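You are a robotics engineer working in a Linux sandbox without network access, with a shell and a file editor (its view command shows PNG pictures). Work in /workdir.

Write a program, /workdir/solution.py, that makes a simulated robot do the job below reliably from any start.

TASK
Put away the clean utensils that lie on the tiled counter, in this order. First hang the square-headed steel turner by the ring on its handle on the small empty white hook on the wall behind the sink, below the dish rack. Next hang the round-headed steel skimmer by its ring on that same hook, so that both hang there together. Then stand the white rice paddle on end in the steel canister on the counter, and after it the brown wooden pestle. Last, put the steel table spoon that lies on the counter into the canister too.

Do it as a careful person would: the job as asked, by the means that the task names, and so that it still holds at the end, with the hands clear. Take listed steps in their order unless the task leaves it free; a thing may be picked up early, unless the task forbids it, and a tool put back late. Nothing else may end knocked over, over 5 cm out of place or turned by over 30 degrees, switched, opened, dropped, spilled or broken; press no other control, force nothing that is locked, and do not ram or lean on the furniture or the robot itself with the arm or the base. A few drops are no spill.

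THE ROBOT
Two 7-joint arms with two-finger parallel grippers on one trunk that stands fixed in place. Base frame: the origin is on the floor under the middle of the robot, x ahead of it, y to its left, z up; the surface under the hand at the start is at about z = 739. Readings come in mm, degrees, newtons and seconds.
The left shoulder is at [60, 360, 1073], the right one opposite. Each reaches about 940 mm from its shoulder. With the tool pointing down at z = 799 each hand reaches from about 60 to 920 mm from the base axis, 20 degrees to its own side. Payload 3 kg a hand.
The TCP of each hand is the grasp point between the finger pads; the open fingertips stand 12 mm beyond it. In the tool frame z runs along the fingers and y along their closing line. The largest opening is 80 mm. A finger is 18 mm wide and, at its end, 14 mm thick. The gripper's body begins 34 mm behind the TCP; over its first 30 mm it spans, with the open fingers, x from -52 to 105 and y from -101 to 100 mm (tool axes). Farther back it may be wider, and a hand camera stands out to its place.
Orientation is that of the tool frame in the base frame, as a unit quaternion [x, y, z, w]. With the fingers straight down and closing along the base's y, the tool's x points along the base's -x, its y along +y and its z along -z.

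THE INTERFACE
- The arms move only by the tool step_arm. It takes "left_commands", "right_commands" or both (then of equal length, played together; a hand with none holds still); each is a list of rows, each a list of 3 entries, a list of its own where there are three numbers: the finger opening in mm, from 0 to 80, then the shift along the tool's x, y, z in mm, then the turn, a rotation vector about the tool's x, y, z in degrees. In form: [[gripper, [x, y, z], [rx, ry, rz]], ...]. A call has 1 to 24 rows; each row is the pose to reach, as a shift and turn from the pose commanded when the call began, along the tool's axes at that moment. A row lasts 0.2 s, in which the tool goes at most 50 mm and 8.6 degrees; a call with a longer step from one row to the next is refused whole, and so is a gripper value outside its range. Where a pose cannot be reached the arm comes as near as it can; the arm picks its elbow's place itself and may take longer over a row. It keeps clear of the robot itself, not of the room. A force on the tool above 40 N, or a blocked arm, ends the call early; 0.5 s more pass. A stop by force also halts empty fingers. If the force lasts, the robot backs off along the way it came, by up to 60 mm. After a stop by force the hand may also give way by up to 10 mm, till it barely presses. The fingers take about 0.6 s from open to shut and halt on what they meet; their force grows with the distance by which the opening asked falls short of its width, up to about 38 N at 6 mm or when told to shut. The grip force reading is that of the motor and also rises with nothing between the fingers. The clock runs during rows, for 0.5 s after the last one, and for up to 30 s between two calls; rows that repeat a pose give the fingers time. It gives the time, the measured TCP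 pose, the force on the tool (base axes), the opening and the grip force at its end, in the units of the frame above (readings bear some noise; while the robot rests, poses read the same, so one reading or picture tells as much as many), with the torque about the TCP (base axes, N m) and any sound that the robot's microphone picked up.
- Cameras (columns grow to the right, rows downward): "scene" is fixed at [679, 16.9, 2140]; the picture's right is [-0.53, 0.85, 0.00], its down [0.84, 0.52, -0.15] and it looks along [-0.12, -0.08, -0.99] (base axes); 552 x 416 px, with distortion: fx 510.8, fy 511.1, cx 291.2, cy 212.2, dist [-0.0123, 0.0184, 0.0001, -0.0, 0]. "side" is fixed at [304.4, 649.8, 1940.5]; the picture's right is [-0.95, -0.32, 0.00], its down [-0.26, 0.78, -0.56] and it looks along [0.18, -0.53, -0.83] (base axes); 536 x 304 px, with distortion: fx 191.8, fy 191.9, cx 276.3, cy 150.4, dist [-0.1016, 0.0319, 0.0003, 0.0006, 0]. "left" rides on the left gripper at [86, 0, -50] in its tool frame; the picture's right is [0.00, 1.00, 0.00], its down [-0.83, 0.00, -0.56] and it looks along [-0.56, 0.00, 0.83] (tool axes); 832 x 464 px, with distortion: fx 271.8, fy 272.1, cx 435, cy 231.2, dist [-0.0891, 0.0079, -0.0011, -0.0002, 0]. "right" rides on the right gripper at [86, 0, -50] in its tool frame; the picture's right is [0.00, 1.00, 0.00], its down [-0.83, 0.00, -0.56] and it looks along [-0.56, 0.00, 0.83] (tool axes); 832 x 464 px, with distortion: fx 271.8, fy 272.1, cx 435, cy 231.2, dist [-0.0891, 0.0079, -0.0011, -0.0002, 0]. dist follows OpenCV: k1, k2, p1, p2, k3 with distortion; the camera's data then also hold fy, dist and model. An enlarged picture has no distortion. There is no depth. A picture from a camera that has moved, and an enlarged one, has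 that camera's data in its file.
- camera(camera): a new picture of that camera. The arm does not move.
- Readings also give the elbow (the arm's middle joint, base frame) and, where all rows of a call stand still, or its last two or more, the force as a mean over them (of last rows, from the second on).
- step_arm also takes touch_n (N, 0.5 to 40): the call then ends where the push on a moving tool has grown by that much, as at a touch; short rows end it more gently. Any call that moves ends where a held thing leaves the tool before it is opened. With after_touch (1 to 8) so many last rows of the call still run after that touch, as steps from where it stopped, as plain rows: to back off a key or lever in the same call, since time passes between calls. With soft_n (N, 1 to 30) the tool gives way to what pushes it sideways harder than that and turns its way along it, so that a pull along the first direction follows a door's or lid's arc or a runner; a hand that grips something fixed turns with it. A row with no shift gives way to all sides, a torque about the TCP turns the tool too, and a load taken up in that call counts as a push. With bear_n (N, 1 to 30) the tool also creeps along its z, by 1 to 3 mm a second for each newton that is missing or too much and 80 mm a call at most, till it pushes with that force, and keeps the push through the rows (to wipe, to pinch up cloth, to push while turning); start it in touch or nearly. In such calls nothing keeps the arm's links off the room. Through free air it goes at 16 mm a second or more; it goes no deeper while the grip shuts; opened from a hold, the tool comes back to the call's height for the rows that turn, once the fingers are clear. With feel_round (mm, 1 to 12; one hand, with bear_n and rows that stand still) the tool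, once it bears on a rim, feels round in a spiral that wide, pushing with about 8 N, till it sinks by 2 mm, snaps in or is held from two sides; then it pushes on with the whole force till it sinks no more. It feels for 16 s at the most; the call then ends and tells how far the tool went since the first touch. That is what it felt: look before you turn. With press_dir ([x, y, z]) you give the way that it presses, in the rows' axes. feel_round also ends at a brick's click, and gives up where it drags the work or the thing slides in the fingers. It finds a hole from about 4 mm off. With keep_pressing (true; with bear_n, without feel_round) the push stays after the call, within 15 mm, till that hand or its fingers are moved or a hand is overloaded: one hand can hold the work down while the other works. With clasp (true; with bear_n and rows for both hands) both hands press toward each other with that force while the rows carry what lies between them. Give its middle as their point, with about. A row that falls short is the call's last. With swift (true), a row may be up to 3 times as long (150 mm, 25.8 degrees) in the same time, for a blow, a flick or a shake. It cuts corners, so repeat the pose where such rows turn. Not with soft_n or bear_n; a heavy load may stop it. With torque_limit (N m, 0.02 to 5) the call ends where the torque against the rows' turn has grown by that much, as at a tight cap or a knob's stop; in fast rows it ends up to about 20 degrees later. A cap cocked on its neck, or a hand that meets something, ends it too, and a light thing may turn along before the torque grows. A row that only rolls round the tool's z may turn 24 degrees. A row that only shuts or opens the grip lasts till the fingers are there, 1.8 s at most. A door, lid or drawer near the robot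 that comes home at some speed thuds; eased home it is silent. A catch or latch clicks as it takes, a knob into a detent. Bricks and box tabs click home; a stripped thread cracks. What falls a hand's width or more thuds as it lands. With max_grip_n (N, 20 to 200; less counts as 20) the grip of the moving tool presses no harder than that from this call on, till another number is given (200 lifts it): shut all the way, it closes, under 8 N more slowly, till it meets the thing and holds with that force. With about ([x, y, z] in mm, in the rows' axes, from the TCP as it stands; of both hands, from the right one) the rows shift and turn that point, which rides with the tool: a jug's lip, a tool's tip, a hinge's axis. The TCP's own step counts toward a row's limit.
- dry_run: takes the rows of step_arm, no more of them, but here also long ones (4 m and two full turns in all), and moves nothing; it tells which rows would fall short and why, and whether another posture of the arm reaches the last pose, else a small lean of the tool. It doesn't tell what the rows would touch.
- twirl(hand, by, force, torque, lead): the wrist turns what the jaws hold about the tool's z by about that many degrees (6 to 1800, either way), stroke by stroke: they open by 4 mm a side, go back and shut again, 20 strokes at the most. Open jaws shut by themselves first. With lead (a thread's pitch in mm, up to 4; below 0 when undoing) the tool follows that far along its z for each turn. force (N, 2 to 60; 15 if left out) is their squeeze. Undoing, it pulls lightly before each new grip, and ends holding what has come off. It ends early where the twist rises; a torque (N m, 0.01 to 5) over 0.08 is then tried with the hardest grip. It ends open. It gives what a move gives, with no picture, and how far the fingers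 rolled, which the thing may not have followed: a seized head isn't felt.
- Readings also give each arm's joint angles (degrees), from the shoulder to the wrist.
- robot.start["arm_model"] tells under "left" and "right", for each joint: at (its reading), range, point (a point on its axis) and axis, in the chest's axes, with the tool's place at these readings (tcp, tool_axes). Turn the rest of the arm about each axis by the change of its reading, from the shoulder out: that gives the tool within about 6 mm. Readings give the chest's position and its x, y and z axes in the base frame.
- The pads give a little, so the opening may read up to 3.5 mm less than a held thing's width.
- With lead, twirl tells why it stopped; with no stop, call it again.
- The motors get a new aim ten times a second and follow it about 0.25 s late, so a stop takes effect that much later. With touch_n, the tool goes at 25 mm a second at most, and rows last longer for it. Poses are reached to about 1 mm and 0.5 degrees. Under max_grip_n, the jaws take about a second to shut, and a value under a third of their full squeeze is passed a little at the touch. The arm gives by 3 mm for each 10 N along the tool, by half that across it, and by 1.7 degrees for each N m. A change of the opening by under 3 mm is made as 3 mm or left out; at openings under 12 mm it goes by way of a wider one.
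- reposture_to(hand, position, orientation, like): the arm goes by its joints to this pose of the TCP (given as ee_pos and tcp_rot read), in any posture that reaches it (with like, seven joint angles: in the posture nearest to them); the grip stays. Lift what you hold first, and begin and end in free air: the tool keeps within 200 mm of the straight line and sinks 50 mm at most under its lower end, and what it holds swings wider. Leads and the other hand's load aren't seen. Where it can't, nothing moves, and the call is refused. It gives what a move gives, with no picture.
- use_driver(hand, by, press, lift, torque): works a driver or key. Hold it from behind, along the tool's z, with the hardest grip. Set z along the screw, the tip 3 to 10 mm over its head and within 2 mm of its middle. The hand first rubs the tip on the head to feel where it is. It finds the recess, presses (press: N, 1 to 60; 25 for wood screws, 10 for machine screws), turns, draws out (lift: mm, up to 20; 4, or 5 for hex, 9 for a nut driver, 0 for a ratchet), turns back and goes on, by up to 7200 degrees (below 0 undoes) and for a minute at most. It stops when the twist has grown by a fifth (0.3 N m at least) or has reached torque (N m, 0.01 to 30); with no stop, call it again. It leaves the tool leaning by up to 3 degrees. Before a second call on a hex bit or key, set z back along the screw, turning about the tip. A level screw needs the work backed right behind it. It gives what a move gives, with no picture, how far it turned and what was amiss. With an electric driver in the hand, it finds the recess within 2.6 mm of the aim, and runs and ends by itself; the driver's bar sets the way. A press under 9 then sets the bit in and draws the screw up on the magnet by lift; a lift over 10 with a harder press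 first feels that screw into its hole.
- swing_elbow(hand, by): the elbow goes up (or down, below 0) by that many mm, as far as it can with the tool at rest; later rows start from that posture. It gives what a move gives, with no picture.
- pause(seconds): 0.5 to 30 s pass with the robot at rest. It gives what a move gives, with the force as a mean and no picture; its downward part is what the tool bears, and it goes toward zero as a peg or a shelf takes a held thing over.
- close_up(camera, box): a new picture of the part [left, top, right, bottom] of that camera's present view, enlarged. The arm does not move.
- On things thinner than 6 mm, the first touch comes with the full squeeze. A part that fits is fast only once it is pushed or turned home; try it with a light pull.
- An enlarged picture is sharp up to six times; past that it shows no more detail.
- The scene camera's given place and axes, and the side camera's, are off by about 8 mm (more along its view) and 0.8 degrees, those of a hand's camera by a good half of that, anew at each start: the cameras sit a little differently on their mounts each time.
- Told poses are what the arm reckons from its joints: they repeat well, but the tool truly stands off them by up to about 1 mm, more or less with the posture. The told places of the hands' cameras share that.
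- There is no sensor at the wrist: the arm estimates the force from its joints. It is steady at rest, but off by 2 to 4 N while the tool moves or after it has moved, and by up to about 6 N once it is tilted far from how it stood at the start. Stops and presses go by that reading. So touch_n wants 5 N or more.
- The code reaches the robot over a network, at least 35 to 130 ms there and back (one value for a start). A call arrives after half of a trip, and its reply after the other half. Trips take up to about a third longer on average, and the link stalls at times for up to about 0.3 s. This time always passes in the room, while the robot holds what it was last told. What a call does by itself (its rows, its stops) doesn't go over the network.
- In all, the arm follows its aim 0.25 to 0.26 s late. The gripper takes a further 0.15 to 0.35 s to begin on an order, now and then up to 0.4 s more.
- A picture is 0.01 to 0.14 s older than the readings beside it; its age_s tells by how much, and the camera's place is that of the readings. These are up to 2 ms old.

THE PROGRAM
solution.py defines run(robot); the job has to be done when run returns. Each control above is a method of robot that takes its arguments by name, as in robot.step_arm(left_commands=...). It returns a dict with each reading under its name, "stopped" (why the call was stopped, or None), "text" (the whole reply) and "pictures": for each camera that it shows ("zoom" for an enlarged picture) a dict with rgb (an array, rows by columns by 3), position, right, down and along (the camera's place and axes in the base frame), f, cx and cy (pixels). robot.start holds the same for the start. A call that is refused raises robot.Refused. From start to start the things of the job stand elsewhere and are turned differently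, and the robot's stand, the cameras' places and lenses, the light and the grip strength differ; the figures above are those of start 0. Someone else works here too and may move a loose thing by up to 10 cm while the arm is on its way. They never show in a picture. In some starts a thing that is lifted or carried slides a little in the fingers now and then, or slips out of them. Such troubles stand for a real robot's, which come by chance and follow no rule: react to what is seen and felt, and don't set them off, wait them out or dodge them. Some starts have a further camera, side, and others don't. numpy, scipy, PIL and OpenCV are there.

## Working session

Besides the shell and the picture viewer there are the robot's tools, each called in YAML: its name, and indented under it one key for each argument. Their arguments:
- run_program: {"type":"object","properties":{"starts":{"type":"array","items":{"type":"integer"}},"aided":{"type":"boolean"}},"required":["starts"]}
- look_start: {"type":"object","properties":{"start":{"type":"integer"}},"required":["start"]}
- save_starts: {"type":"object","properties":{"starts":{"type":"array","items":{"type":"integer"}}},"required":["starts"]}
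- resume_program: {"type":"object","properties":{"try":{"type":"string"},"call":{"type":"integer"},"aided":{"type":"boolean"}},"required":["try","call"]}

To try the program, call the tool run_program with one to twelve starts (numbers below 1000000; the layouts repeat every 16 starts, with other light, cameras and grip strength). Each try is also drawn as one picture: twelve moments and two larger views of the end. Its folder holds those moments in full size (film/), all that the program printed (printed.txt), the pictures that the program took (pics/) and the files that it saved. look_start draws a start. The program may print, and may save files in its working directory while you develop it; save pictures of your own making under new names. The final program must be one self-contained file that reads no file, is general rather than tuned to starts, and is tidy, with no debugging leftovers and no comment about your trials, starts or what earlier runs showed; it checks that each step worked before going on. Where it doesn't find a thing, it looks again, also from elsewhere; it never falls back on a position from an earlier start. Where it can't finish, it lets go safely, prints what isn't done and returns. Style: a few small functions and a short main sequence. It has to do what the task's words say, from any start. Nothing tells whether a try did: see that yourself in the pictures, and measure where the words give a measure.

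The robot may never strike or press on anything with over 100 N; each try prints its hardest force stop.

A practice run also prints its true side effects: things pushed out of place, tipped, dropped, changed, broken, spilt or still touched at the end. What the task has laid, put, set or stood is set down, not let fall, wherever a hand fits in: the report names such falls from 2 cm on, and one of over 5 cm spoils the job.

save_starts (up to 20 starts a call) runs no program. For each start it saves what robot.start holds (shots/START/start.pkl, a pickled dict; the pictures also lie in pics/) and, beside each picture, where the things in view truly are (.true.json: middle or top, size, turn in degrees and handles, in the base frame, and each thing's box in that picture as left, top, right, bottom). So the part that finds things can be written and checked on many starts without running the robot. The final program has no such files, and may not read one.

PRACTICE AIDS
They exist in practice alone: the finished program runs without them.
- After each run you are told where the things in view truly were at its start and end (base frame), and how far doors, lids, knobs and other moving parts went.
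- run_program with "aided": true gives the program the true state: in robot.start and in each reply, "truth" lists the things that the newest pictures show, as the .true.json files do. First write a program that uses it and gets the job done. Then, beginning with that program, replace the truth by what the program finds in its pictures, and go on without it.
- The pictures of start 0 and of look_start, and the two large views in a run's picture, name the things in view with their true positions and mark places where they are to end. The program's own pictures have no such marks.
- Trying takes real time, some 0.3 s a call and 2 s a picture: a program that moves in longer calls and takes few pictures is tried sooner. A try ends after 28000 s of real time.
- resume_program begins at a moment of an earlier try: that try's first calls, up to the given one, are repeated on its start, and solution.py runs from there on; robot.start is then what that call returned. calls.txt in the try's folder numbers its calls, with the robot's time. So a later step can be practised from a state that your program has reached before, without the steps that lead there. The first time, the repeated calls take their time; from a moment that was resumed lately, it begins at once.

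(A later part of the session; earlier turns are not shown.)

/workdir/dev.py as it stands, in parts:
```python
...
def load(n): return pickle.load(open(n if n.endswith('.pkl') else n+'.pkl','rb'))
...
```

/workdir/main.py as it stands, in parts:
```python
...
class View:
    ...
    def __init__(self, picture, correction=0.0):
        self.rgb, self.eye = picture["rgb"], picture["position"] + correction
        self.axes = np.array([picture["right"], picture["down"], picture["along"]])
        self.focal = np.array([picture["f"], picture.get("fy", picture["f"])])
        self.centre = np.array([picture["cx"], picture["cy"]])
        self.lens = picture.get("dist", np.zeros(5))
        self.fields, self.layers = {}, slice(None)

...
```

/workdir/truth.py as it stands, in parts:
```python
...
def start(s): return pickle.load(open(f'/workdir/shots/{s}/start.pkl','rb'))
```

resume_program:
  try: "032_start124"
  call: 341

```text
start 124: the program ran to its end; ended at 595 s after 0 calls; force stops 0; side effects: table spoon is still touched; picture: runs/041_start124/film.png
truly, at the start (base frame, mm): steel turner middle [511.0, -30.0, 741.0], turned -90.0 degrees; white hook top [821.0, -454.0, 1175.0], turned -90.0 degrees; steel skimmer middle [513.0, 100.0, 741.0], turned -90.0 degrees; rice paddle middle [460.0, 260.0, 744.0], turned -90.0 degrees; rack pot top [630.0, 215.0, 743.0], turned 67.0 degrees; pestle middle [593.0, 413.0, 759.0], turned -90.0 degrees; table spoon middle [403.0, 497.0, 741.0], turned 41.0 degrees; steel canister middle [630.0, 215.0, 802.0], turned 67.0 degrees; rice bowl middle [710.0, -185.0, 1379.0], turned -90.0 degrees; rice bowl middle [710.0, -249.0, 1379.0], turned -90.0 degrees; rice bowl middle [710.0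, -313.0, 1379.0], turned -90.0 degrees; rice bowl middle [710.0, -377.0, 1379.0], turned -90.0 degrees; small cup middle [670.0, -442.0, 1353.0], turned 110.0 degrees; rice bowl middle [715.0, -265.0, 1606.0], turned -90.0 degrees; steel dipper middle [802.0, 212.0, 1262.0], turned 0.0 degrees; ribbed bowl middle [730.0, -405.0, 1610.0], turned -90.0 degrees
truly, at the end (base frame, mm): steel turner middle [830.0, -454.0, 1057.0], turned 100.0 degrees; white hook top [821.0, -454.0, 1175.0], turned -90.0 degrees; steel skimmer middle [815.0, -453.0, 1054.0], turned 100.0 degrees; rice paddle middle [657.0, 177.0, 833.0], turned 124.0 degrees; rack pot top [630.0, 215.0, 743.0], turned 67.0 degrees; pestle middle [652.0, 213.0, 829.0], turned -30.0 degrees; table spoon middle [402.0, 497.0, 768.0], turned 41.0 degrees; steel canister middle [630.0, 215.0, 802.0], turned 67.0 degrees; plastic colander middle [716.0, 570.0, 774.0], turned -90.0 degrees; kitchen tap spout middle [736.0, -260.0, 976.0], turned to 0.0 degrees (shut -45.0, open 25.0); rice bowl middle [612.0, 825.0, 765.0], turned -60.0 degrees; small cup middle [670.0, -442.0, 1353.0], turned 110.0 degrees; rice bowl middle [710.0, -313.0, 1379.0], turned -90.0 degrees; rice bowl middle [710.0, -249.0, 1379.0], turned -90.0 degrees; rice bowl middle [710.0, -377.0, 1379.0], turned -90.0 degrees; rice bowl middle [710.0, -185.0, 1379.0], turned -90.0 degrees
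truly, parts that move: kitchen tap spout turns from -45 (shut) to 25 (open) degrees: 0 at the start, 0 to 0 on the way, 0 at the end
t: 595.3
left_ee_pos: [398.0, 493.5, 779.4]
left_tcp_rot: [-0.352, 0.936, 0.0, 0.0]
left_wrist_force: [0.6, -0.6, -3.1]
left_finger_gap: 11.0
left_finger_force: 20.9
left_joint angles: [-11.4, 14.0, -6.4, 160.2, 14.8, 6.1, 8.8]
right_ee_pos: [400.2, -300.1, 1099.8]
right_tcp_rot: [0.002, 1.0, 0.003, 0.001]
right_wrist_force: [0.3, 0.2, -0.3]
right_finger_gap: 80.0
right_finger_force: 0.1
right_joint angles: [-97.9, 71.8, 128.5, 145.2, -48.2, 94.4, 55.7]
left joints allow a turn about the tool's z of: [280.0, -150.0]
```

```bash
cd /workdir; cat > solution.py <<'E'
def run(robot):
    for o in (38, 0, 38, 27.5, 23.5, 19.5, 15.5, 11.5, 7.5, 0):
        r = robot.step_arm(left_commands=[[o, [0, 0, 0], [0, 0, 0]]])
        print(o, r["t"], r["left_finger_gap"], r["left_finger_force"], r["stopped"])
E
```

```text
(no output)
```

resume_program:
  try: "032_start124"
  call: 367

```text
start 124: the program ran to its end; ended at 652 s after 10 calls; force stops 1, the hardest at 40 N; side effects: table spoon is still touched; picture: runs/042_start124/film.png
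truly, at the start (base frame, mm): steel turner middle [511.0, -30.0, 741.0], turned -90.0 degrees; white hook top [821.0, -454.0, 1175.0], turned -90.0 degrees; steel skimmer middle [513.0, 100.0, 741.0], turned -90.0 degrees; rice paddle middle [460.0, 260.0, 744.0], turned -90.0 degrees; rack pot top [630.0, 215.0, 743.0], turned 67.0 degrees; pestle middle [593.0, 413.0, 759.0], turned -90.0 degrees; table spoon middle [403.0, 497.0, 741.0], turned 41.0 degrees; steel canister middle [630.0, 215.0, 802.0], turned 67.0 degrees; rice bowl middle [710.0, -185.0, 1379.0], turned -90.0 degrees; rice bowl middle [710.0, -249.0, 1379.0], turned -90.0 degrees; rice bowl middle [710.0, -313.0, 1379.0], turned -90.0 degrees; rice bowl middle [710.0, -377.0, 1379.0], turned -90.0 degrees; small cup middle [670.0, -442.0, 1353.0], turned 110.0 degrees; rice bowl middle [715.0, -265.0, 1606.0], turned -90.0 degrees; steel dipper middle [802.0, 212.0, 1262.0], turned 0.0 degrees; ribbed bowl middle [730.0, -405.0, 1610.0], turned -90.0 degrees
truly, at the end (base frame, mm): steel turner middle [830.0, -454.0, 1057.0], turned 100.0 degrees; white hook top [821.0, -454.0, 1175.0], turned -90.0 degrees; steel skimmer middle [815.0, -453.0, 1054.0], turned 100.0 degrees; rice paddle middle [657.0, 177.0, 833.0], turned 124.0 degrees; rack pot top [630.0, 215.0, 743.0], turned 67.0 degrees; pestle middle [652.0, 213.0, 829.0], turned -30.0 degrees; table spoon middle [493.0, 448.0, 741.0], turned 45.0 degrees; steel canister middle [630.0, 215.0, 802.0], turned 67.0 degrees; plastic colander middle [716.0, 570.0, 774.0], turned -90.0 degrees; kitchen tap spout middle [736.0, -260.0, 976.0], turned to 0.0 degrees (shut -45.0, open 25.0); small cup middle [670.0, -442.0, 1353.0],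 turned 110.0 degrees; rice bowl middle [710.0, -313.0, 1379.0], turned -90.0 degrees; rice bowl middle [710.0, -249.0, 1379.0], turned -90.0 degrees; rice bowl middle [710.0, -377.0, 1379.0], turned -90.0 degrees; rice bowl middle [710.0, -185.0, 1379.0], turned -90.0 degrees
truly, parts that move: kitchen tap spout turns from -45 (shut) to 25 (open) degrees: 0 at the start, 0 to 0 on the way, 0 at the end
38 642.3 37.0 0.0 None
0 643.5 11.0 21.9 None
38 644.7 38.0 0.1 None
27.5 645.8 28.1 0.1 None
23.5 647.0 24.0 0.0 None
19.5 648.0 20.0 0.1 None
15.5 648.9 15.9 0.1 None
11.5 649.9 12.0 0.1 None
7.5 651.3 11.0 20.3 None
0 652.0 11.0 19.7 None
```

```bash
cd /workdir; cat > solution.py <<'E'
def run(robot):
    print("\n".join(l for l in robot.start["text"].split("\n") if not l.startswith(("chest", "truth", "right")) and "elbow" not in l and "torque" not in l)[:1800])
E
```

```text
(no output)
```

resume_program:
  try: "032_start124"
  call: 365

```text
start 124: the program ran to its end; ended at 638 s after 0 calls; force stops 1, the hardest at 40 N; side effects: none; picture: runs/043_start124/film.png
truly, at the start (base frame, mm): steel turner middle [511.0, -30.0, 741.0], turned -90.0 degrees; white hook top [821.0, -454.0, 1175.0], turned -90.0 degrees; steel skimmer middle [513.0, 100.0, 741.0], turned -90.0 degrees; rice paddle middle [460.0, 260.0, 744.0], turned -90.0 degrees; rack pot top [630.0, 215.0, 743.0], turned 67.0 degrees; pestle middle [593.0, 413.0, 759.0], turned -90.0 degrees; table spoon middle [403.0, 497.0, 741.0], turned 41.0 degrees; steel canister middle [630.0, 215.0, 802.0], turned 67.0 degrees; rice bowl middle [710.0, -185.0, 1379.0], turned -90.0 degrees; rice bowl middle [710.0, -249.0, 1379.0], turned -90.0 degrees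; rice bowl middle [710.0, -313.0, 1379.0], turned -90.0 degrees; rice bowl middle [710.0, -377.0, 1379.0], turned -90.0 degrees; small cup middle [670.0, -442.0, 1353.0], turned 110.0 degrees; rice bowl middle [715.0, -265.0, 1606.0], turned -90.0 degrees; steel dipper middle [802.0, 212.0, 1262.0], turned 0.0 degrees; ribbed bowl middle [730.0, -405.0, 1610.0], turned -90.0 degrees
truly, at the end (base frame, mm): steel turner middle [830.0, -454.0, 1057.0], turned 100.0 degrees; white hook top [821.0, -454.0, 1175.0], turned -90.0 degrees; steel skimmer middle [815.0, -453.0, 1054.0], turned 100.0 degrees; rice paddle middle [657.0, 177.0, 833.0], turned 124.0 degrees; rack pot top [630.0, 215.0, 743.0], turned 67.0 degrees; pestle middle [652.0, 213.0, 829.0], turned -30.0 degrees; table spoon middle [493.0, 448.0, 741.0], turned 45.0 degrees; steel canister middle [630.0, 215.0, 802.0], turned 67.0 degrees; plastic colander middle [716.0, 570.0, 774.0], turned -90.0 degrees; kitchen tap spout middle [736.0, -260.0, 976.0], turned to 0.0 degrees (shut -45.0, open 25.0); small cup middle [670.0, -442.0, 1353.0], turned 110.0 degrees; rice bowl middle [710.0, -313.0, 1379.0], turned -90.0 degrees; rice bowl middle [710.0, -249.0, 1379.0], turned -90.0 degrees; rice bowl middle [710.0, -377.0, 1379.0], turned -90.0 degrees; rice bowl middle [710.0, -185.0, 1379.0], turned -90.0 degrees
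truly, parts that move: kitchen tap spout turns from -45 (shut) to 25 (open) degrees: 0 at the start, 0 to 0 on the way, 0 at the end
t: 638.4
left_ee_pos: [443.9, 399.6, 754.1]
left_tcp_rot: [0.868, 0.36, 0.314, -0.13]
left_wrist_force: [-0.1, 2.0, -2.0]
left_finger_gap: 37.0
left_finger_force: 0.0
left_joint angles: [8.5, 21.7, -8.3, 150.2, -127.9, 32.0, -7.3]
left joints allow a turn about the tool's z of: [270.0, -130.0]
stops so far: 1, the hardest at 40 N
stopped in row 11 (left hand): the force on the tool passed its limit at 40 N (the readings are from after the stop); the commanded pose is now the measured one
```

resume_program:
  try: "032_start118"
  call: 262

```text
start 118: the program ran to its end; ended at 483 s after 0 calls; force stops 1, the hardest at 40 N; side effects: none; picture: runs/044_start118/film.png
truly, at the start (base frame, mm): steel turner middle [511.0, -80.0, 741.0], turned -90.0 degrees; white hook top [821.0, -504.0, 1175.0], turned -90.0 degrees; steel skimmer middle [513.0, 50.0, 741.0], turned -90.0 degrees; rice paddle middle [416.0, 219.0, 744.0], turned -76.0 degrees; rack pot top [638.0, 213.0, 743.0], turned 140.0 degrees; pestle middle [593.0, 363.0, 759.0], turned -90.0 degrees; table spoon middle [490.0, 483.0, 741.0], turned -31.0 degrees; steel canister middle [638.0, 213.0, 802.0], turned 140.0 degrees; rice bowl middle [710.0, -235.0, 1379.0], turned -90.0 degrees; rice bowl middle [710.0, -299.0, 1379.0], turned -90.0 degrees; rice bowl middle [710.0, -363.0, 1379.0], turned -90.0 degrees; steel dipper middle [802.0, 162.0, 1262.0], turned 0.0 degrees; towel loop middle [816.0, 435.0, 1375.0], turned -90.0 degrees; hand towel middle [816.0, 435.0, 1158.0], its own corners [[801.0, 500.0, 1059.0], [814.0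, 368.0, 1107.0], [825.0, 378.0, 1069.0], [835.0, 496.0, 1107.0]], 17% lying open; rice bowl middle [710.0, -427.0, 1379.0], turned -90.0 degrees; towel loop middle [816.0, 72.0, 1381.0], turned -90.0 degrees
truly, at the end (base frame, mm): steel turner middle [829.0, -504.0, 1057.0], turned 86.0 degrees; steel skimmer middle [469.0, 47.0, 741.0], turned -91.0 degrees; rice paddle middle [463.0, 175.0, 744.0], turned -73.0 degrees; rack pot top [638.0, 213.0, 743.0], turned 141.0 degrees; pestle middle [658.0, 210.0, 828.0], turned -13.0 degrees; table spoon middle [490.0, 483.0, 741.0], turned -31.0 degrees; steel canister middle [638.0, 213.0, 802.0], turned 141.0 degrees; plastic colander middle [716.0, 520.0, 774.0], turned -90.0 degrees; rice bowl middle [612.0, 775.0, 765.0], turned -60.0 degrees; kitchen tap spout middle [736.0, -310.0, 976.0], turned to 0.0 degrees (shut -45.0, open 25.0); rice bowl middle [710.0, -299.0, 1379.0], turned -90.0 degrees; rice bowl middle [710.0, -235.0, 1379.0], turned -90.0 degrees; small cup middle [670.0, -492.0, 1353.0], turned 110.0 degrees; rice bowl middle [710.0, -363.0, 1379.0], turned -90.0 degrees; rice bowl middle [710.0, -427.0, 1379.0], turned -90.0 degrees; small steel pot middle [745.0, 828.0, 780.0], turned -55.0 degrees
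truly, parts that move: kitchen tap spout turns from -45 (shut) to 25 (open) degrees: 0 at the start, 0 to 0 on the way, 0 at the end
t: 482.5
left_ee_pos: [432.0, 518.8, 754.3]
left_tcp_rot: [0.905, -0.254, 0.327, 0.095]
left_wrist_force: [0.7, 1.5, 0.4]
left_finger_gap: 37.6
left_finger_force: 0.1
left_joint angles: [-17.8, 23.6, -11.6, 147.0, 107.2, 40.1, 17.3]
left joints allow a turn about the tool's z of: [230.0, -100.0]
stops so far: 1, the hardest at 40 N
stopped in row 14 (left hand): the force on the tool changed by as much as was asked; the commanded pose now lies on the row's line, as far along as the tool got
```

resume_program:
  try: "032_start118"
  call: 237

```text
start 118: the program ran to its end; ended at 442 s after 0 calls; force stops 1, the hardest at 40 N; side effects: pestle is still touched; picture: runs/045_start118/film.png
truly, at the start (base frame, mm): steel turner middle [511.0, -80.0, 741.0], turned -90.0 degrees; white hook top [821.0, -504.0, 1175.0], turned -90.0 degrees; steel skimmer middle [513.0, 50.0, 741.0], turned -90.0 degrees; rice paddle middle [416.0, 219.0, 744.0], turned -76.0 degrees; rack pot top [638.0, 213.0, 743.0], turned 140.0 degrees; pestle middle [593.0, 363.0, 759.0], turned -90.0 degrees; table spoon middle [490.0, 483.0, 741.0], turned -31.0 degrees; steel canister middle [638.0, 213.0, 802.0], turned 140.0 degrees; rice bowl middle [710.0, -235.0, 1379.0], turned -90.0 degrees; rice bowl middle [710.0, -299.0, 1379.0], turned -90.0 degrees; rice bowl middle [710.0, -363.0, 1379.0], turned -90.0 degrees; steel dipper middle [802.0, 162.0, 1262.0], turned 0.0 degrees; towel loop middle [816.0, 435.0, 1375.0], turned -90.0 degrees; hand towel middle [816.0, 435.0, 1158.0], its own corners [[801.0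, 500.0, 1059.0], [814.0, 368.0, 1107.0], [825.0, 378.0, 1069.0], [835.0, 496.0, 1107.0]], 17% lying open; rice bowl middle [710.0, -427.0, 1379.0], turned -90.0 degrees; towel loop middle [816.0, 72.0, 1381.0], turned -90.0 degrees
truly, at the end (base frame, mm): steel turner middle [829.0, -504.0, 1057.0], turned 86.0 degrees; steel skimmer middle [469.0, 47.0, 741.0], turned -91.0 degrees; rice paddle middle [463.0, 175.0, 744.0], turned -73.0 degrees; rack pot top [638.0, 213.0, 743.0], turned 140.0 degrees; pestle middle [645.0, 227.0, 829.0], turned -46.0 degrees; table spoon middle [490.0, 483.0, 741.0], turned -31.0 degrees; steel canister middle [638.0, 213.0, 802.0], turned 140.0 degrees; dish rag middle [742.0, -21.0, 763.0], its own corners [[767.0, 67.0, 742.0], [761.0, -69.0, 742.0], [782.0, -81.0, 844.0], [631.0, 50.0, 743.0]], 43% lying open; plastic colander middle [716.0, 520.0, 774.0], turned -90.0 degrees; steel dipper middle [802.0, 162.0, 1262.0], turned 0.0 degrees; kitchen tap spout middle [736.0, -310.0, 976.0], turned to 0.0 degrees (shut -45.0, open 25.0); hand towel middle [812.0, 69.0, 1187.0], its own corners [[789.0, 115.0, 1139.0], [806.0, 4.0, 1051.0], [816.0, 72.0, 1367.0], [832.0, 114.0, 1130.0]], 19% lying open; hand towel middle [816.0, 435.0, 1158.0], its own corners [[801.0, 500.0, 1059.0], [814.0, 368.0, 1107.0], [825.0, 378.0, 1069.0], [835.0, 496.0, 1107.0]], 17% lying open; rice bowl middle [710.0, -299.0, 1379.0], turned -90.0 degrees; rice bowl middle [710.0, -235.0, 1379.0], turned -90.0 degrees; small cup middle [670.0, -492.0, 1353.0], turned 110.0 degrees
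truly, parts that move: kitchen tap spout turns from -45 (shut) to 25 (open) degrees: 0 at the start, 0 to 0 on the way, 0 at the end
t: 442.0
left_ee_pos: [659.0, 222.4, 891.7]
left_tcp_rot: [0.402, 0.834, -0.231, 0.3]
left_wrist_force: [-0.7, 1.7, 0.2]
left_finger_gap: 44.4
left_finger_force: 36.9
left_joint angles: [22.3, 23.0, -14.9, 121.3, 84.4, 40.2, -112.6]
left joints allow a turn about the tool's z of: [90.0, -230.0]
stops so far: 1, the hardest at 40 N
stopped in row 6 (left hand): the force on the tool changed by as much as was asked; the commanded pose now lies on the row's line, as far along as the tool got
```

resume_program:
  try: "032_start118"
  call: 221

```text
start 118: the program ran to its end; ended at 410 s after 0 calls; force stops 1, the hardest at 40 N; side effects: pestle is still touched; picture: runs/046_start118/film.png
truly, at the start (base frame, mm): steel turner middle [511.0, -80.0, 741.0], turned -90.0 degrees; white hook top [821.0, -504.0, 1175.0], turned -90.0 degrees; steel skimmer middle [513.0, 50.0, 741.0], turned -90.0 degrees; rice paddle middle [416.0, 219.0, 744.0], turned -76.0 degrees; rack pot top [638.0, 213.0, 743.0], turned 140.0 degrees; pestle middle [593.0, 363.0, 759.0], turned -90.0 degrees; table spoon middle [490.0, 483.0, 741.0], turned -31.0 degrees; steel canister middle [638.0, 213.0, 802.0], turned 140.0 degrees; rice bowl middle [710.0, -235.0, 1379.0], turned -90.0 degrees; rice bowl middle [710.0, -299.0, 1379.0], turned -90.0 degrees; rice bowl middle [710.0, -363.0, 1379.0], turned -90.0 degrees; steel dipper middle [802.0, 162.0, 1262.0], turned 0.0 degrees; towel loop middle [816.0, 435.0, 1375.0], turned -90.0 degrees; hand towel middle [816.0, 435.0, 1158.0], its own corners [[801.0,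 500.0, 1059.0], [814.0, 368.0, 1107.0], [825.0, 378.0, 1069.0], [835.0, 496.0, 1107.0]], 17% lying open; rice bowl middle [710.0, -427.0, 1379.0], turned -90.0 degrees; towel loop middle [816.0, 72.0, 1381.0], turned -90.0 degrees
truly, at the end (base frame, mm): steel turner middle [829.0, -504.0, 1057.0], turned 86.0 degrees; steel skimmer middle [469.0, 47.0, 741.0], turned -91.0 degrees; rice paddle middle [463.0, 175.0, 744.0], turned -73.0 degrees; rack pot top [638.0, 213.0, 743.0], turned 140.0 degrees; pestle middle [593.0, 363.0, 759.0], turned -91.0 degrees; table spoon middle [490.0, 483.0, 741.0], turned -31.0 degrees; steel canister middle [638.0, 213.0, 802.0], turned 140.0 degrees; plastic colander middle [716.0, 520.0, 774.0], turned -90.0 degrees; kitchen tap spout middle [736.0, -310.0, 976.0], turned to 0.0 degrees (shut -45.0, open 25.0); rice bowl middle [710.0, -299.0, 1379.0], turned -90.0 degrees; rice bowl middle [710.0, -235.0, 1379.0], turned -90.0 degrees; small cup middle [670.0, -492.0, 1353.0], turned 110.0 degrees; rice bowl middle [710.0, -363.0, 1379.0], turned -90.0 degrees; dish rag middle [742.0, -21.0, 763.0], its own corners [[767.0, 67.0, 742.0], [761.0, -69.0, 742.0], [782.0, -81.0, 844.0], [631.0, 50.0, 743.0]], 43% lying open; rice bowl middle [612.0, 775.0, 765.0], turned -60.0 degrees; rice bowl middle [710.0, -427.0, 1379.0], turned -90.0 degrees
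truly, parts that move: kitchen tap spout turns from -45 (shut) to 25 (open) degrees: 0 at the start, 0 to 0 on the way, 0 at the end
t: 409.6
left_ee_pos: [531.6, 346.8, 754.2]
left_tcp_rot: [0.932, 0.123, 0.338, -0.044]
left_wrist_force: [0.0, 2.6, -0.2]
left_mean force: [0.31, 2.77, -0.57]
left_finger_gap: 44.4
left_finger_force: 36.7
left_joint angles: [-4.2, 27.5, 5.5, 137.1, -152.3, 26.2, -14.7]
left joints allow a turn about the tool's z of: [220.0, -210.0]
stops so far: 1, the hardest at 40 N
```

```bash
cd /workdir; cp main.py solution.py; cmp solution.py runs/032_start118/solution.py && echo same
```

```text
same
```

run_program:
  starts: [126,127,128,129,130,131,132,133]

```text
start 126: the program ran to its end; ended at 756 s after 435 calls; force stops 0; side effects: none; picture: runs/047_start126/film.png
truly, at the start (base frame, mm): steel turner middle [461.0, -30.0, 741.0], turned -90.0 degrees; white hook top [771.0, -454.0, 1175.0], turned -90.0 degrees; steel skimmer middle [463.0, 100.0, 741.0], turned -90.0 degrees; rice paddle middle [377.0, 220.0, 744.0], turned 5.0 degrees; rack pot top [591.0, 265.0, 743.0], turned -47.0 degrees; pestle middle [543.0, 413.0, 759.0], turned -90.0 degrees; table spoon middle [449.0, 519.0, 741.0], turned 167.0 degrees; steel canister middle [591.0, 265.0, 802.0], turned -47.0 degrees; rice bowl middle [660.0, -185.0, 1379.0], turned -90.0 degrees; steel dipper middle [752.0, 212.0, 1262.0], turned 0.0 degrees; rice bowl middle [660.0, -249.0, 1379.0], turned -90.0 degrees; hand towel middle [766.0, 485.0, 1158.0], its own corners [[751.0, 550.0, 1059.0], [764.0, 418.0, 1107.0], [775.0, 428.0, 1069.0], [785.0, 546.0, 1107.0]], 17% lying open; rice bowl middle [660.0, -313.0, 1379.0], turned -90.0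 degrees; hand towel middle [762.0, 119.0, 1187.0], its own corners [[739.0, 165.0, 1139.0], [756.0, 54.0, 1051.0], [766.0, 122.0, 1367.0], [782.0, 164.0, 1130.0]], 19% lying open; rice bowl middle [660.0, -377.0, 1379.0], turned -90.0 degrees; kitchen tap spout middle [686.0, -260.0, 976.0], turned to 0.0 degrees (shut -45.0, open 25.0)
truly, at the end (base frame, mm): steel turner middle [780.0, -454.0, 1057.0], turned 97.0 degrees; steel skimmer middle [766.0, -455.0, 1054.0], turned 101.0 degrees; rice paddle middle [620.0, 228.0, 833.0], turned 125.0 degrees; rack pot top [591.0, 265.0, 743.0], turned -47.0 degrees; pestle middle [613.0, 264.0, 829.0], turned -36.0 degrees; table spoon middle [583.0, 245.0, 805.0], turned 133.0 degrees; steel canister middle [591.0, 265.0, 802.0], turned -47.0 degrees; kitchen tap spout middle [686.0, -260.0, 976.0], turned to 0.0 degrees (shut -45.0, open 25.0); bag of garlic middle [689.0, 672.0, 1160.0], turned -90.0 degrees; hand towel middle [766.0, 485.0, 1158.0], its own corners [[751.0, 550.0, 1059.0], [764.0, 418.0, 1107.0], [775.0, 428.0, 1069.0], [785.0, 546.0, 1107.0]], 17% lying open; small cup middle [620.0, -442.0, 1353.0], turned 110.0 degrees; plastic colander middle [666.0, 570.0, 774.0], turned -90.0 degrees; rice bowl middle [660.0, -313.0, 1379.0], turned -90.0 degrees; rice bowl middle [660.0, -249.0, 1379.0], turned -90.0 degrees; rice bowl middle [660.0, -377.0, 1379.0], turned -90.0 degrees; steel dipper middle [752.0, 212.0, 1262.0], turned 0.0 degrees
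truly, parts that move: kitchen tap spout turns from -45 (shut) to 25 (open) degrees: 0 at the start, 0 to 0 on the way, 0 at the end; kitchen tap lever turns from 0 (shut) to 50 (open) degrees: 0 at the start, 0 to 0 on the way, 0 at the end
Trying again: the turner is not in the hand
All five utensils are put away.

start 127: the program ran to its end; ended at 651 s after 363 calls; force stops 0; side effects: none; picture: runs/047_start127/film.png
truly, at the start (base frame, mm): steel turner middle [511.0, -80.0, 741.0], turned -90.0 degrees; white hook top [821.0, -504.0, 1175.0], turned -90.0 degrees; steel skimmer middle [513.0, 50.0, 741.0], turned -90.0 degrees; rice paddle middle [431.0, 183.0, 744.0], turned 154.0 degrees; rack pot top [633.0, 191.0, 743.0], turned 70.0 degrees; pestle middle [593.0, 363.0, 759.0], turned -90.0 degrees; table spoon middle [466.0, 473.0, 741.0], turned 12.0 degrees; steel canister middle [633.0, 191.0, 802.0], turned 70.0 degrees; rice bowl middle [710.0, -235.0, 1379.0], turned -90.0 degrees; rice bowl middle [710.0, -299.0, 1379.0], turned -90.0 degrees; steel dipper middle [802.0, 162.0, 1262.0], turned 0.0 degrees; rice bowl middle [710.0, -363.0, 1379.0], turned -90.0 degrees; rice bowl middle [710.0, -427.0, 1379.0], turned -90.0 degrees; hand towel middle [812.0, 69.0, 1187.0], its own corners [[789.0, 115.0, 1139.0], [806.0, 4.0, 1051.0], [816.0, 72.0, 1367.0], [832.0, 114.0, 1130.0]], 19% lying open; towel loop middle [816.0, 72.0, 1381.0], turned -90.0 degrees; small cup middle [670.0, -492.0, 1353.0], turned 110.0 degrees
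truly, at the end (base frame, mm): steel turner middle [830.0, -504.0, 1056.0], turned 100.0 degrees; white hook top [821.0, -504.0, 1175.0], turned -90.0 degrees; steel skimmer middle [815.0, -504.0, 1054.0], turned 100.0 degrees; rice paddle middle [661.0, 152.0, 833.0], turned 130.0 degrees; rack pot top [633.0, 191.0, 743.0], turned 70.0 degrees; pestle middle [654.0, 189.0, 829.0], turned -26.0 degrees; table spoon middle [635.0, 206.0, 804.0], turned -155.0 degrees; steel canister middle [633.0, 191.0, 802.0], turned 70.0 degrees; bag of garlic middle [739.0, 622.0, 1160.0], turned -90.0 degrees; hand towel middle [816.0, 435.0, 1158.0], its own corners [[801.0, 500.0, 1059.0], [814.0, 368.0, 1107.0], [825.0, 378.0, 1069.0], [835.0, 496.0, 1107.0]], 17% lying open; kitchen tap spout middle [736.0, -310.0, 976.0], turned to 0.0 degrees (shut -45.0, open 25.0); plastic colander middle [716.0, 520.0, 774.0], turned -90.0 degrees; steel dipper middle [802.0, 162.0, 1262.0], turned 0.0 degrees; rice bowl middle [710.0, -299.0, 1379.0], turned -90.0 degrees; rice bowl middle [710.0, -235.0, 1379.0], turned -90.0 degrees; small cup middle [670.0, -492.0, 1353.0], turned 110.0 degrees
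truly, parts that move: kitchen tap spout turns from -45 (shut) to 25 (open) degrees: 0 at the start, 0 to 0 on the way, 0 at the end; kitchen tap lever turns from 0 (shut) to 50 (open) degrees: 0 at the start, 0 to 0 on the way, 0 at the end
Trying again: the rice paddle is not in the hand
All five utensils are put away.

start 128: the program ran to its end; ended at 716 s after 390 calls; force stops 0; side effects: none; picture: runs/047_start128/film.png
truly, at the start (base frame, mm): steel turner middle [561.0, -30.0, 741.0], turned -90.0 degrees; white hook top [871.0, -454.0, 1175.0], turned -90.0 degrees; steel skimmer middle [563.0, 100.0, 741.0], turned -90.0 degrees; rice paddle middle [465.0, 229.0, 744.0], turned -178.0 degrees; rack pot top [684.0, 267.0, 743.0], turned 25.0 degrees; pestle middle [643.0, 413.0, 759.0], turned -90.0 degrees; table spoon middle [493.0, 580.0, 741.0], turned 4.0 degrees; steel canister middle [684.0, 267.0, 802.0], turned 25.0 degrees; rice bowl middle [760.0, -185.0, 1379.0], turned -90.0 degrees; rice bowl middle [760.0, -249.0, 1379.0], turned -90.0 degrees; towel loop middle [866.0, 485.0, 1375.0], turned -90.0 degrees; steel dipper middle [852.0, 212.0, 1262.0], turned 0.0 degrees; rice bowl middle [760.0, -313.0, 1379.0], turned -90.0 degrees; hand towel middle [866.0, 485.0, 1158.0], its own corners [[851.0, 550.0, 1059.0], [864.0, 418.0, 1107.0], [875.0, 428.0, 1069.0], [885.0, 546.0, 1107.0]], 17% lying open; towel loop middle [866.0, 122.0, 1381.0], turned -90.0 degrees; rice bowl middle [760.0, -377.0, 1379.0], turned -90.0 degrees
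truly, at the end (base frame, mm): steel turner middle [880.0, -454.0, 1057.0], turned 100.0 degrees; white hook top [871.0, -454.0, 1175.0], turned -90.0 degrees; steel skimmer middle [865.0, -454.0, 1054.0], turned 101.0 degrees; rice paddle middle [713.0, 230.0, 834.0], turned 136.0 degrees; rack pot top [684.0, 267.0, 743.0], turned 26.0 degrees; pestle middle [706.0, 263.0, 829.0], turned -31.0 degrees; table spoon middle [677.0, 244.0, 806.0], turned 136.0 degrees; steel canister middle [684.0, 267.0, 802.0], turned 26.0 degrees; bag of garlic middle [789.0, 672.0, 1160.0], turned -90.0 degrees; hand towel middle [866.0, 485.0, 1158.0], its own corners [[851.0, 550.0, 1059.0], [864.0, 418.0, 1107.0], [875.0, 428.0, 1069.0], [885.0, 546.0, 1107.0]], 17% lying open; plastic colander middle [766.0, 570.0, 774.0], turned -90.0 degrees; steel dipper middle [852.0, 212.0, 1262.0], turned 0.0 degrees; kitchen tap spout middle [786.0, -260.0, 976.0], turned to 0.0 degrees (shut -45.0, open 25.0); small cup middle [720.0, -442.0, 1353.0], turned 110.0 degrees; towel loop middle [866.0, 485.0, 1375.0], turned -90.0 degrees
truly, parts that move: kitchen tap spout turns from -45 (shut) to 25 (open) degrees: 0 at the start, 0 to 0 on the way, 0 at the end; kitchen tap lever turns from 0 (shut) to 50 (open) degrees: 0 at the start, 0 to 0 on the way, 0 at the end
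All five utensils are put away.

start 129: the program ran to its end; ended at 779 s after 469 calls; force stops 0; side effects: none; picture: runs/047_start129/film.png
truly, at the start (base frame, mm): steel turner middle [611.0, -80.0, 741.0], turned -90.0 degrees; white hook top [921.0, -504.0, 1175.0], turned -90.0 degrees; steel skimmer middle [613.0, 50.0, 741.0], turned -90.0 degrees; rice paddle middle [515.0, 222.0, 744.0], turned -177.0 degrees; rack pot top [715.0, 213.0, 743.0], turned 31.0 degrees; pestle middle [693.0, 362.0, 759.0], turned -90.0 degrees; table spoon middle [536.0, 511.0, 741.0], turned 100.0 degrees; steel canister middle [715.0, 213.0, 802.0], turned 31.0 degrees; rice bowl middle [810.0, -235.0, 1379.0], turned -90.0 degrees; rice bowl middle [810.0, -299.0, 1379.0], turned -90.0 degrees; rice bowl middle [810.0, -363.0, 1379.0], turned -90.0 degrees; rice bowl middle [810.0, -427.0, 1379.0], turned -90.0 degrees; small cup middle [770.0, -493.0, 1353.0], turned 110.0 degrees; steel dipper middle [902.0, 162.0, 1262.0], turned 0.0 degrees; tea cup middle [850.0, -223.0, 1603.0], turned -90.0 degrees; rice bowl middle [815.0, -315.0, 1606.0], turned -90.0 degrees
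truly, at the end (base frame, mm): steel turner middle [933.0, -504.0, 1057.0], turned 92.0 degrees; steel skimmer middle [915.0, -505.0, 1054.0], turned 101.0 degrees; rice paddle middle [744.0, 175.0, 834.0], turned 125.0 degrees; pestle middle [737.0, 212.0, 829.0], turned -28.0 degrees; table spoon middle [710.0, 190.0, 807.0], turned 132.0 degrees; steel canister middle [715.0, 213.0, 802.0], turned 31.0 degrees; bag of garlic middle [839.0, 622.0, 1160.0], turned -90.0 degrees; hand towel middle [916.0, 435.0, 1158.0], its own corners [[901.0, 499.0, 1059.0], [914.0, 367.0, 1107.0], [925.0, 378.0, 1069.0], [935.0, 495.0, 1107.0]], 17% lying open; plastic colander middle [817.0, 520.0, 774.0], turned -90.0 degrees; steel dipper middle [902.0, 162.0, 1262.0], turned 0.0 degrees
truly, parts that move: kitchen tap spout turns from -45 (shut) to 25 (open) degrees: 0 at the start, 0 to 0 on the way, 0 at the end; kitchen tap lever turns from 0 (shut) to 50 (open) degrees: 0 at the start, 0 to 0 on the way, 0 at the end
Trying again: the skimmer is not in the hand
Trying again: the pestle does not lie in the hand as it should
All five utensils are put away.

start 130: the program ran to its end; ended at 652 s after 366 calls; force stops 0; side effects: none; picture: runs/047_start130/film.png
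truly, at the start (base frame, mm): steel turner middle [511.0, -80.0, 741.0], turned -90.0 degrees; white hook top [821.0, -504.0, 1175.0], turned -90.0 degrees; steel skimmer middle [513.0, 50.0, 741.0], turned -90.0 degrees; rice paddle middle [460.0, 191.0, 744.0], turned -85.0 degrees; rack pot top [626.0, 157.0, 743.0], turned -93.0 degrees; pestle middle [593.0, 363.0, 759.0], turned -90.0 degrees; table spoon middle [491.0, 529.0, 741.0], turned 54.0 degrees; steel canister middle [626.0, 157.0, 802.0], turned -93.0 degrees; steel dipper middle [802.0, 162.0, 1262.0], turned 0.0 degrees; rice bowl middle [710.0, -235.0, 1379.0], turned -90.0 degrees; hand towel middle [812.0, 69.0, 1187.0], its own corners [[789.0, 115.0, 1139.0], [806.0, 4.0, 1051.0], [816.0, 72.0, 1367.0], [832.0, 114.0, 1130.0]], 19% lying open; rice bowl middle [710.0, -299.0, 1379.0], turned -90.0 degrees; towel loop middle [816.0, 72.0, 1381.0], turned -90.0 degrees; hand towel middle [816.0, 435.0, 1158.0], its own corners [[801.0, 500.0, 1059.0], [814.0, 368.0, 1107.0], [825.0, 378.0, 1069.0], [835.0, 496.0, 1107.0]], 17% lying open; rice bowl middle [710.0, -363.0, 1379.0], turned -90.0 degrees; rice bowl middle [710.0, -427.0, 1379.0], turned -90.0 degrees
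truly, at the end (base frame, mm): steel turner middle [829.0, -504.0, 1056.0], turned 99.0 degrees; white hook top [821.0, -504.0, 1175.0], turned -90.0 degrees; steel skimmer middle [815.0, -505.0, 1053.0], turned 100.0 degrees; rice paddle middle [661.0, 125.0, 834.0], turned 153.0 degrees; rack pot top [626.0, 157.0, 743.0], turned -93.0 degrees; pestle middle [648.0, 154.0, 829.0], turned -26.0 degrees; table spoon middle [619.0, 132.0, 807.0], turned 137.0 degrees; steel canister middle [626.0, 157.0, 802.0], turned -93.0 degrees; hand towel middle [816.0, 435.0, 1158.0], its own corners [[801.0, 500.0, 1059.0], [814.0, 368.0, 1107.0], [825.0, 378.0, 1069.0], [835.0, 496.0, 1107.0]], 17% lying open; bag of garlic middle [739.0, 622.0, 1160.0], turned -90.0 degrees; kitchen tap spout middle [736.0, -310.0, 976.0], turned to 0.0 degrees (shut -45.0, open 25.0); plastic colander middle [716.0, 520.0, 774.0], turned -90.0 degrees; steel dipper middle [802.0, 162.0, 1262.0], turned 0.0 degrees; rice bowl middle [710.0, -299.0, 1379.0], turned -90.0 degrees; rice bowl middle [710.0, -235.0, 1379.0], turned -90.0 degrees; small cup middle [670.0, -492.0, 1353.0], turned 110.0 degrees
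truly, parts that move: kitchen tap spout turns from -45 (shut) to 25 (open) degrees: 0 at the start, 0 to 0 on the way, 0 at the end; kitchen tap lever turns from 0 (shut) to 50 (open) degrees: 0 at the start, 0 to 0 on the way, 0 at the end
Trying again: the rice paddle is not in the hand
All five utensils are put away.

start 131: the program ran to its end; ended at 663 s after 397 calls; force stops 0; side effects: none; picture: runs/047_start131/film.png
truly, at the start (base frame, mm): steel turner middle [561.0, 20.0, 741.0], turned -90.0 degrees; white hook top [871.0, -404.0, 1175.0], turned -90.0 degrees; steel skimmer middle [563.0, 150.0, 741.0], turned -90.0 degrees; rice paddle middle [491.0, 290.0, 744.0], turned 168.0 degrees; rack pot top [711.0, 307.0, 743.0], turned -81.0 degrees; pestle middle [643.0, 462.0, 759.0], turned -90.0 degrees; table spoon middle [439.0, 568.0, 741.0], turned 106.0 degrees; steel canister middle [711.0, 307.0, 802.0], turned -81.0 degrees; rice bowl middle [760.0, -135.0, 1379.0], turned -90.0 degrees; rice bowl middle [760.0, -199.0, 1379.0], turned -90.0 degrees; steel dipper middle [852.0, 262.0, 1262.0], turned 0.0 degrees; rice bowl middle [760.0, -263.0, 1379.0], turned -90.0 degrees; towel loop middle [866.0, 535.0, 1375.0], turned -90.0 degrees; rice bowl middle [760.0, -327.0, 1379.0], turned -90.0 degrees; towel loop middle [866.0, 172.0, 1381.0], turned -90.0 degrees; hand towel middle [866.0, 535.0, 1158.0], its own corners [[851.0, 599.0, 1059.0], [864.0, 467.0, 1107.0], [875.0, 478.0, 1069.0], [885.0, 595.0, 1107.0]], 17% lying open
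truly, at the end (base frame, mm): steel turner middle [878.0, -405.0, 1057.0], turned 100.0 degrees; white hook top [871.0, -404.0, 1175.0], turned -90.0 degrees; steel skimmer middle [868.0, -405.0, 1054.0], turned 100.0 degrees; rice paddle middle [738.0, 268.0, 834.0], turned 133.0 degrees; rack pot top [711.0, 307.0, 743.0], turned -81.0 degrees; pestle middle [731.0, 302.0, 828.0], turned -14.0 degrees; table spoon middle [703.0, 285.0, 806.0], turned 135.0 degrees; steel canister middle [711.0, 307.0, 802.0], turned -81.0 degrees; bag of garlic middle [789.0, 722.0, 1160.0], turned -90.0 degrees; hand towel middle [866.0, 535.0, 1158.0], its own corners [[851.0, 599.0, 1059.0], [864.0, 467.0, 1107.0], [875.0, 478.0, 1069.0], [885.0, 595.0, 1107.0]], 17% lying open; plastic colander middle [767.0, 620.0, 774.0], turned -90.0 degrees; steel dipper middle [852.0, 262.0, 1262.0], turned 0.0 degrees; kitchen tap spout middle [786.0, -210.0, 976.0], turned to 0.0 degrees (shut -45.0, open 25.0); small cup middle [720.0, -393.0, 1353.0], turned 110.0 degrees; towel loop middle [866.0, 535.0, 1375.0], turned -90.0 degrees
truly, parts that move: kitchen tap spout turns from -45 (shut) to 25 (open) degrees: 0 at the start, 0 to 0 on the way, 0 at the end; kitchen tap lever turns from 0 (shut) to 50 (open) degrees: 0 at the start, 0 to 0 on the way, 0 at the end; infrared hob dial turns from 0 (shut) to 180 (open) degrees: 0 at the start, 0 to 0 on the way, 0 at the end
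Trying again: the rice paddle is not in the hand
All five utensils are put away.

start 132: the program ran to its end; ended at 714 s after 404 calls; force stops 0; side effects: none; picture: runs/047_start132/film.png
truly, at the start (base frame, mm): steel turner middle [461.0, -30.0, 741.0], turned -90.0 degrees; white hook top [771.0, -454.0, 1175.0], turned -90.0 degrees; steel skimmer middle [463.0, 100.0, 741.0], turned -90.0 degrees; rice paddle middle [360.0, 225.0, 744.0], turned -139.0 degrees; rack pot top [606.0, 210.0, 743.0], turned 99.0 degrees; pestle middle [543.0, 412.0, 759.0], turned -90.0 degrees; table spoon middle [403.0, 541.0, 741.0], turned 43.0 degrees; steel canister middle [606.0, 210.0, 802.0], turned 99.0 degrees; rice bowl middle [660.0, -185.0, 1379.0], turned -90.0 degrees; steel dipper middle [752.0, 212.0, 1262.0], turned 0.0 degrees; rice bowl middle [660.0, -249.0, 1379.0], turned -90.0 degrees; rice bowl middle [660.0, -313.0, 1379.0], turned -90.0 degrees; towel loop middle [766.0, 122.0, 1381.0], turned -90.0 degrees; hand towel middle [766.0, 485.0, 1158.0], its own corners [[751.0, 549.0, 1059.0], [764.0, 417.0, 1107.0], [775.0, 428.0, 1069.0], [785.0, 545.0, 1107.0]], 17% lying open; hand towel middle [762.0, 119.0, 1187.0], its own corners [[739.0, 165.0, 1139.0], [756.0, 54.0, 1051.0], [766.0, 122.0, 1367.0], [782.0, 164.0, 1130.0]], 19% lying open; rice bowl middle [660.0, -377.0, 1379.0], turned -90.0 degrees
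truly, at the end (base frame, mm): steel turner middle [780.0, -454.0, 1057.0], turned 100.0 degrees; white hook top [771.0, -454.0, 1175.0], turned -90.0 degrees; steel skimmer middle [767.0, -454.0, 1054.0], turned 100.0 degrees; rice paddle middle [634.0, 170.0, 834.0], turned 133.0 degrees; rack pot top [606.0, 210.0, 743.0], turned 99.0 degrees; pestle middle [627.0, 203.0, 829.0], turned -27.0 degrees; table spoon middle [579.0, 179.0, 816.0], turned 101.0 degrees; steel canister middle [606.0, 210.0, 802.0], turned 99.0 degrees; kitchen tap spout middle [686.0, -260.0, 976.0], turned to 0.0 degrees (shut -45.0, open 25.0); bag of garlic middle [689.0, 672.0, 1160.0], turned -90.0 degrees; hand towel middle [766.0, 485.0, 1158.0], its own corners [[751.0, 549.0, 1059.0], [764.0, 417.0, 1107.0], [775.0, 428.0, 1069.0], [785.0, 545.0, 1107.0]], 17% lying open; small cup middle [620.0, -443.0, 1353.0], turned 110.0 degrees; plastic colander middle [667.0, 570.0, 774.0], turned -90.0 degrees; rice bowl middle [660.0, -313.0, 1379.0], turned -90.0 degrees; rice bowl middle [660.0, -249.0, 1379.0], turned -90.0 degrees; steel dipper middle [752.0, 212.0, 1262.0], turned 0.0 degrees
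truly, parts that move: kitchen tap spout turns from -45 (shut) to 25 (open) degrees: 0 at the start, 0 to 0 on the way, 0 at the end; kitchen tap lever turns from 0 (shut) to 50 (open) degrees: 0 at the start, 0 to 0 on the way, 0 at the end
All five utensils are put away.

start 133: the program ran to its end; ended at 623 s after 340 calls; force stops 0; side effects: none; picture: runs/047_start133/film.png
truly, at the start (base frame, mm): steel turner middle [511.0, -80.0, 741.0], turned -90.0 degrees; white hook top [821.0, -504.0, 1175.0], turned -90.0 degrees; steel skimmer middle [513.0, 50.0, 741.0], turned -90.0 degrees; rice paddle middle [441.0, 175.0, 744.0], turned 137.0 degrees; rack pot top [664.0, 227.0, 743.0], turned 89.0 degrees; pestle middle [593.0, 362.0, 759.0], turned -90.0 degrees; table spoon middle [413.0, 346.0, 741.0], turned 52.0 degrees; steel canister middle [664.0, 227.0, 802.0], turned 89.0 degrees; rice bowl middle [710.0, -235.0, 1379.0], turned -90.0 degrees; rice bowl middle [710.0, -299.0, 1379.0], turned -90.0 degrees; steel dipper middle [802.0, 162.0, 1262.0], turned 0.0 degrees; rice bowl middle [710.0, -363.0, 1379.0], turned -90.0 degrees; towel loop middle [816.0, 72.0, 1381.0], turned -90.0 degrees; tea cup middle [750.0, -223.0, 1603.0], turned -90.0 degrees; hand towel middle [812.0, 69.0, 1187.0], its own corners [[789.0, 115.0, 1139.0], [806.0, 4.0, 1051.0], [816.0, 72.0, 1367.0], [832.0, 114.0, 1130.0]], 19% lying open; rice bowl middle [710.0, -427.0, 1379.0], turned -90.0 degrees
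truly, at the end (base frame, mm): steel turner middle [830.0, -504.0, 1056.0], turned 100.0 degrees; steel skimmer middle [816.0, -504.0, 1054.0], turned 101.0 degrees; rice paddle middle [691.0, 189.0, 833.0], turned 137.0 degrees; rack pot top [664.0, 227.0, 743.0], turned 89.0 degrees; pestle middle [685.0, 224.0, 829.0], turned -37.0 degrees; table spoon middle [657.0, 203.0, 806.0], turned 138.0 degrees; steel canister middle [664.0, 227.0, 802.0], turned 89.0 degrees; bag of garlic middle [739.0, 622.0, 1160.0], turned -90.0 degrees; hand towel middle [816.0, 435.0, 1158.0], its own corners [[801.0, 499.0, 1059.0], [814.0, 367.0, 1107.0], [825.0, 378.0, 1069.0], [835.0, 495.0, 1107.0]], 17% lying open; kitchen tap spout middle [736.0, -310.0, 976.0], turned to 0.0 degrees (shut -45.0, open 25.0); plastic colander middle [717.0, 520.0, 774.0], turned -90.0 degrees; steel dipper middle [802.0, 162.0, 1262.0], turned 0.0 degrees; rice bowl middle [710.0, -299.0, 1379.0], turned -90.0 degrees; rice bowl middle [710.0, -235.0, 1379.0], turned -90.0 degrees; small cup middle [670.0, -493.0, 1353.0], turned 110.0 degrees; rice bowl middle [710.0, -363.0, 1379.0], turned -90.0 degrees
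truly, parts that move: kitchen tap spout turns from -45 (shut) to 25 (open) degrees: 0 at the start, 0 to 0 on the way, 0 at the end; kitchen tap lever turns from 0 (shut) to 50 (open) degrees: 0 at the start, 0 to 0 on the way, 0 at the end; infrared hob dial turns from 0 (shut) to 180 (open) degrees: 0 at the start, 0 to 0 on the way, 0 at the end
All five utensils are put away.
```

```bash
cd /workdir; python3 - <<'E'
import glob, json, cv2, numpy as np
tiles=[]
for d in sorted(glob.glob('runs/032_*')+glob.glob('runs/047_*')):
    hook=None
    for j in sorted(glob.glob(d+'/pics/*zoom*.json')):
        c=json.load(open(j)); p=c.get('position'); 
        if p and p[1]<-300: hook=j
    last=sorted(glob.glob(d+'/pics/*_left.png'))[-1]
    h=cv2.imread(hook[:-5]+'.png'); H,W=h.shape[:2]
    h=cv2.resize(h[:, W//2-H//4:W//2+H//4],(120,240))
    c=json.load(open(last[:-4]+'.json')); im=cv2.imread(last)
    import re
    tiles.append((d,h,im,c))
can={118:(638,213),119:(697,175),120:(645,174),121:(707,220),122:(574,214),123:(639,182),124:(630,215),125:(727,253),126:(591,265),127:(633,191),128:(684,267),129:(715,213),130:(626,157),131:(711,307),132:(606,210),133:(664,227)}
out=[]
for d,h,im,c in tiles:
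    s=int(d.split('start')[1]); v=np.array([*can[s],860.])-c['position']
    x,y,z=[v@c[k] for k in('right','down','along')]; r=(x*x+y*y)/z/z; k=1-0.089*r+0.008*r*r
    u,w=int(c['cx']+c['f']*x/z*k),int(c['cy']+c['f']*y/z*k)
    im=cv2.copyMakeBorder(im,130,130,130,130,0)
    t=np.hstack([h,cv2.resize(im[w+130-120:w+130+120,u+130-110:u+130+110],(220,240))])
    cv2.putText(t,str(s),(4,18),0,.6,(0,0,255),2); out.append(t)
cv2.imwrite('v/final.png',np.vstack([np.hstack(out[i:i+4]) for i in range(0,16,4)]))
E
cmp main.py solution.py && cmp solution.py runs/047_start133/solution.py && echo identical; awk 'length>110' solution.py; grep -nE "open\(|pickle|truth|imwrite|imread" solution.py; python3 -m pyflakes solution.py 2>&1 | head -3; grep -c "Trying" runs/032_*/printed.txt runs/047_*/printed.txt | tr '\n' ' '; cat runs/032_*/printed.txt runs/047_*/printed.txt | grep Trying | sort | uniq -c
```

```text
identical
python3.13: No module named pyflakes
runs/032_start118/printed.txt:0 runs/032_start119/printed.txt:1 runs/032_start120/printed.txt:0 runs/032_start121/printed.txt:3 runs/032_start122/printed.txt:2 runs/032_start123/printed.txt:0 runs/032_start124/printed.txt:1 runs/032_start125/printed.txt:4 runs/047_start126/printed.txt:1 runs/047_start127/printed.txt:1 runs/047_start128/printed.txt:0 runs/047_start129/printed.txt:2 runs/047_start130/printed.txt:1 runs/047_start131/printed.txt:1 runs/047_start132/printed.txt:0 runs/047_start133/printed.txt:0       2 Trying again: something is in the way of the rice paddle
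      1 Trying again: the pestle does not lie in the hand as it should
      1 Trying again: the pestle has swung in the hand
      6 Trying again: the rice paddle is not in the hand
      3 Trying again: the skimmer is not in the hand
      3 Trying again: the spoon is not in the hand
      1 Trying again: the turner is not in the hand
```

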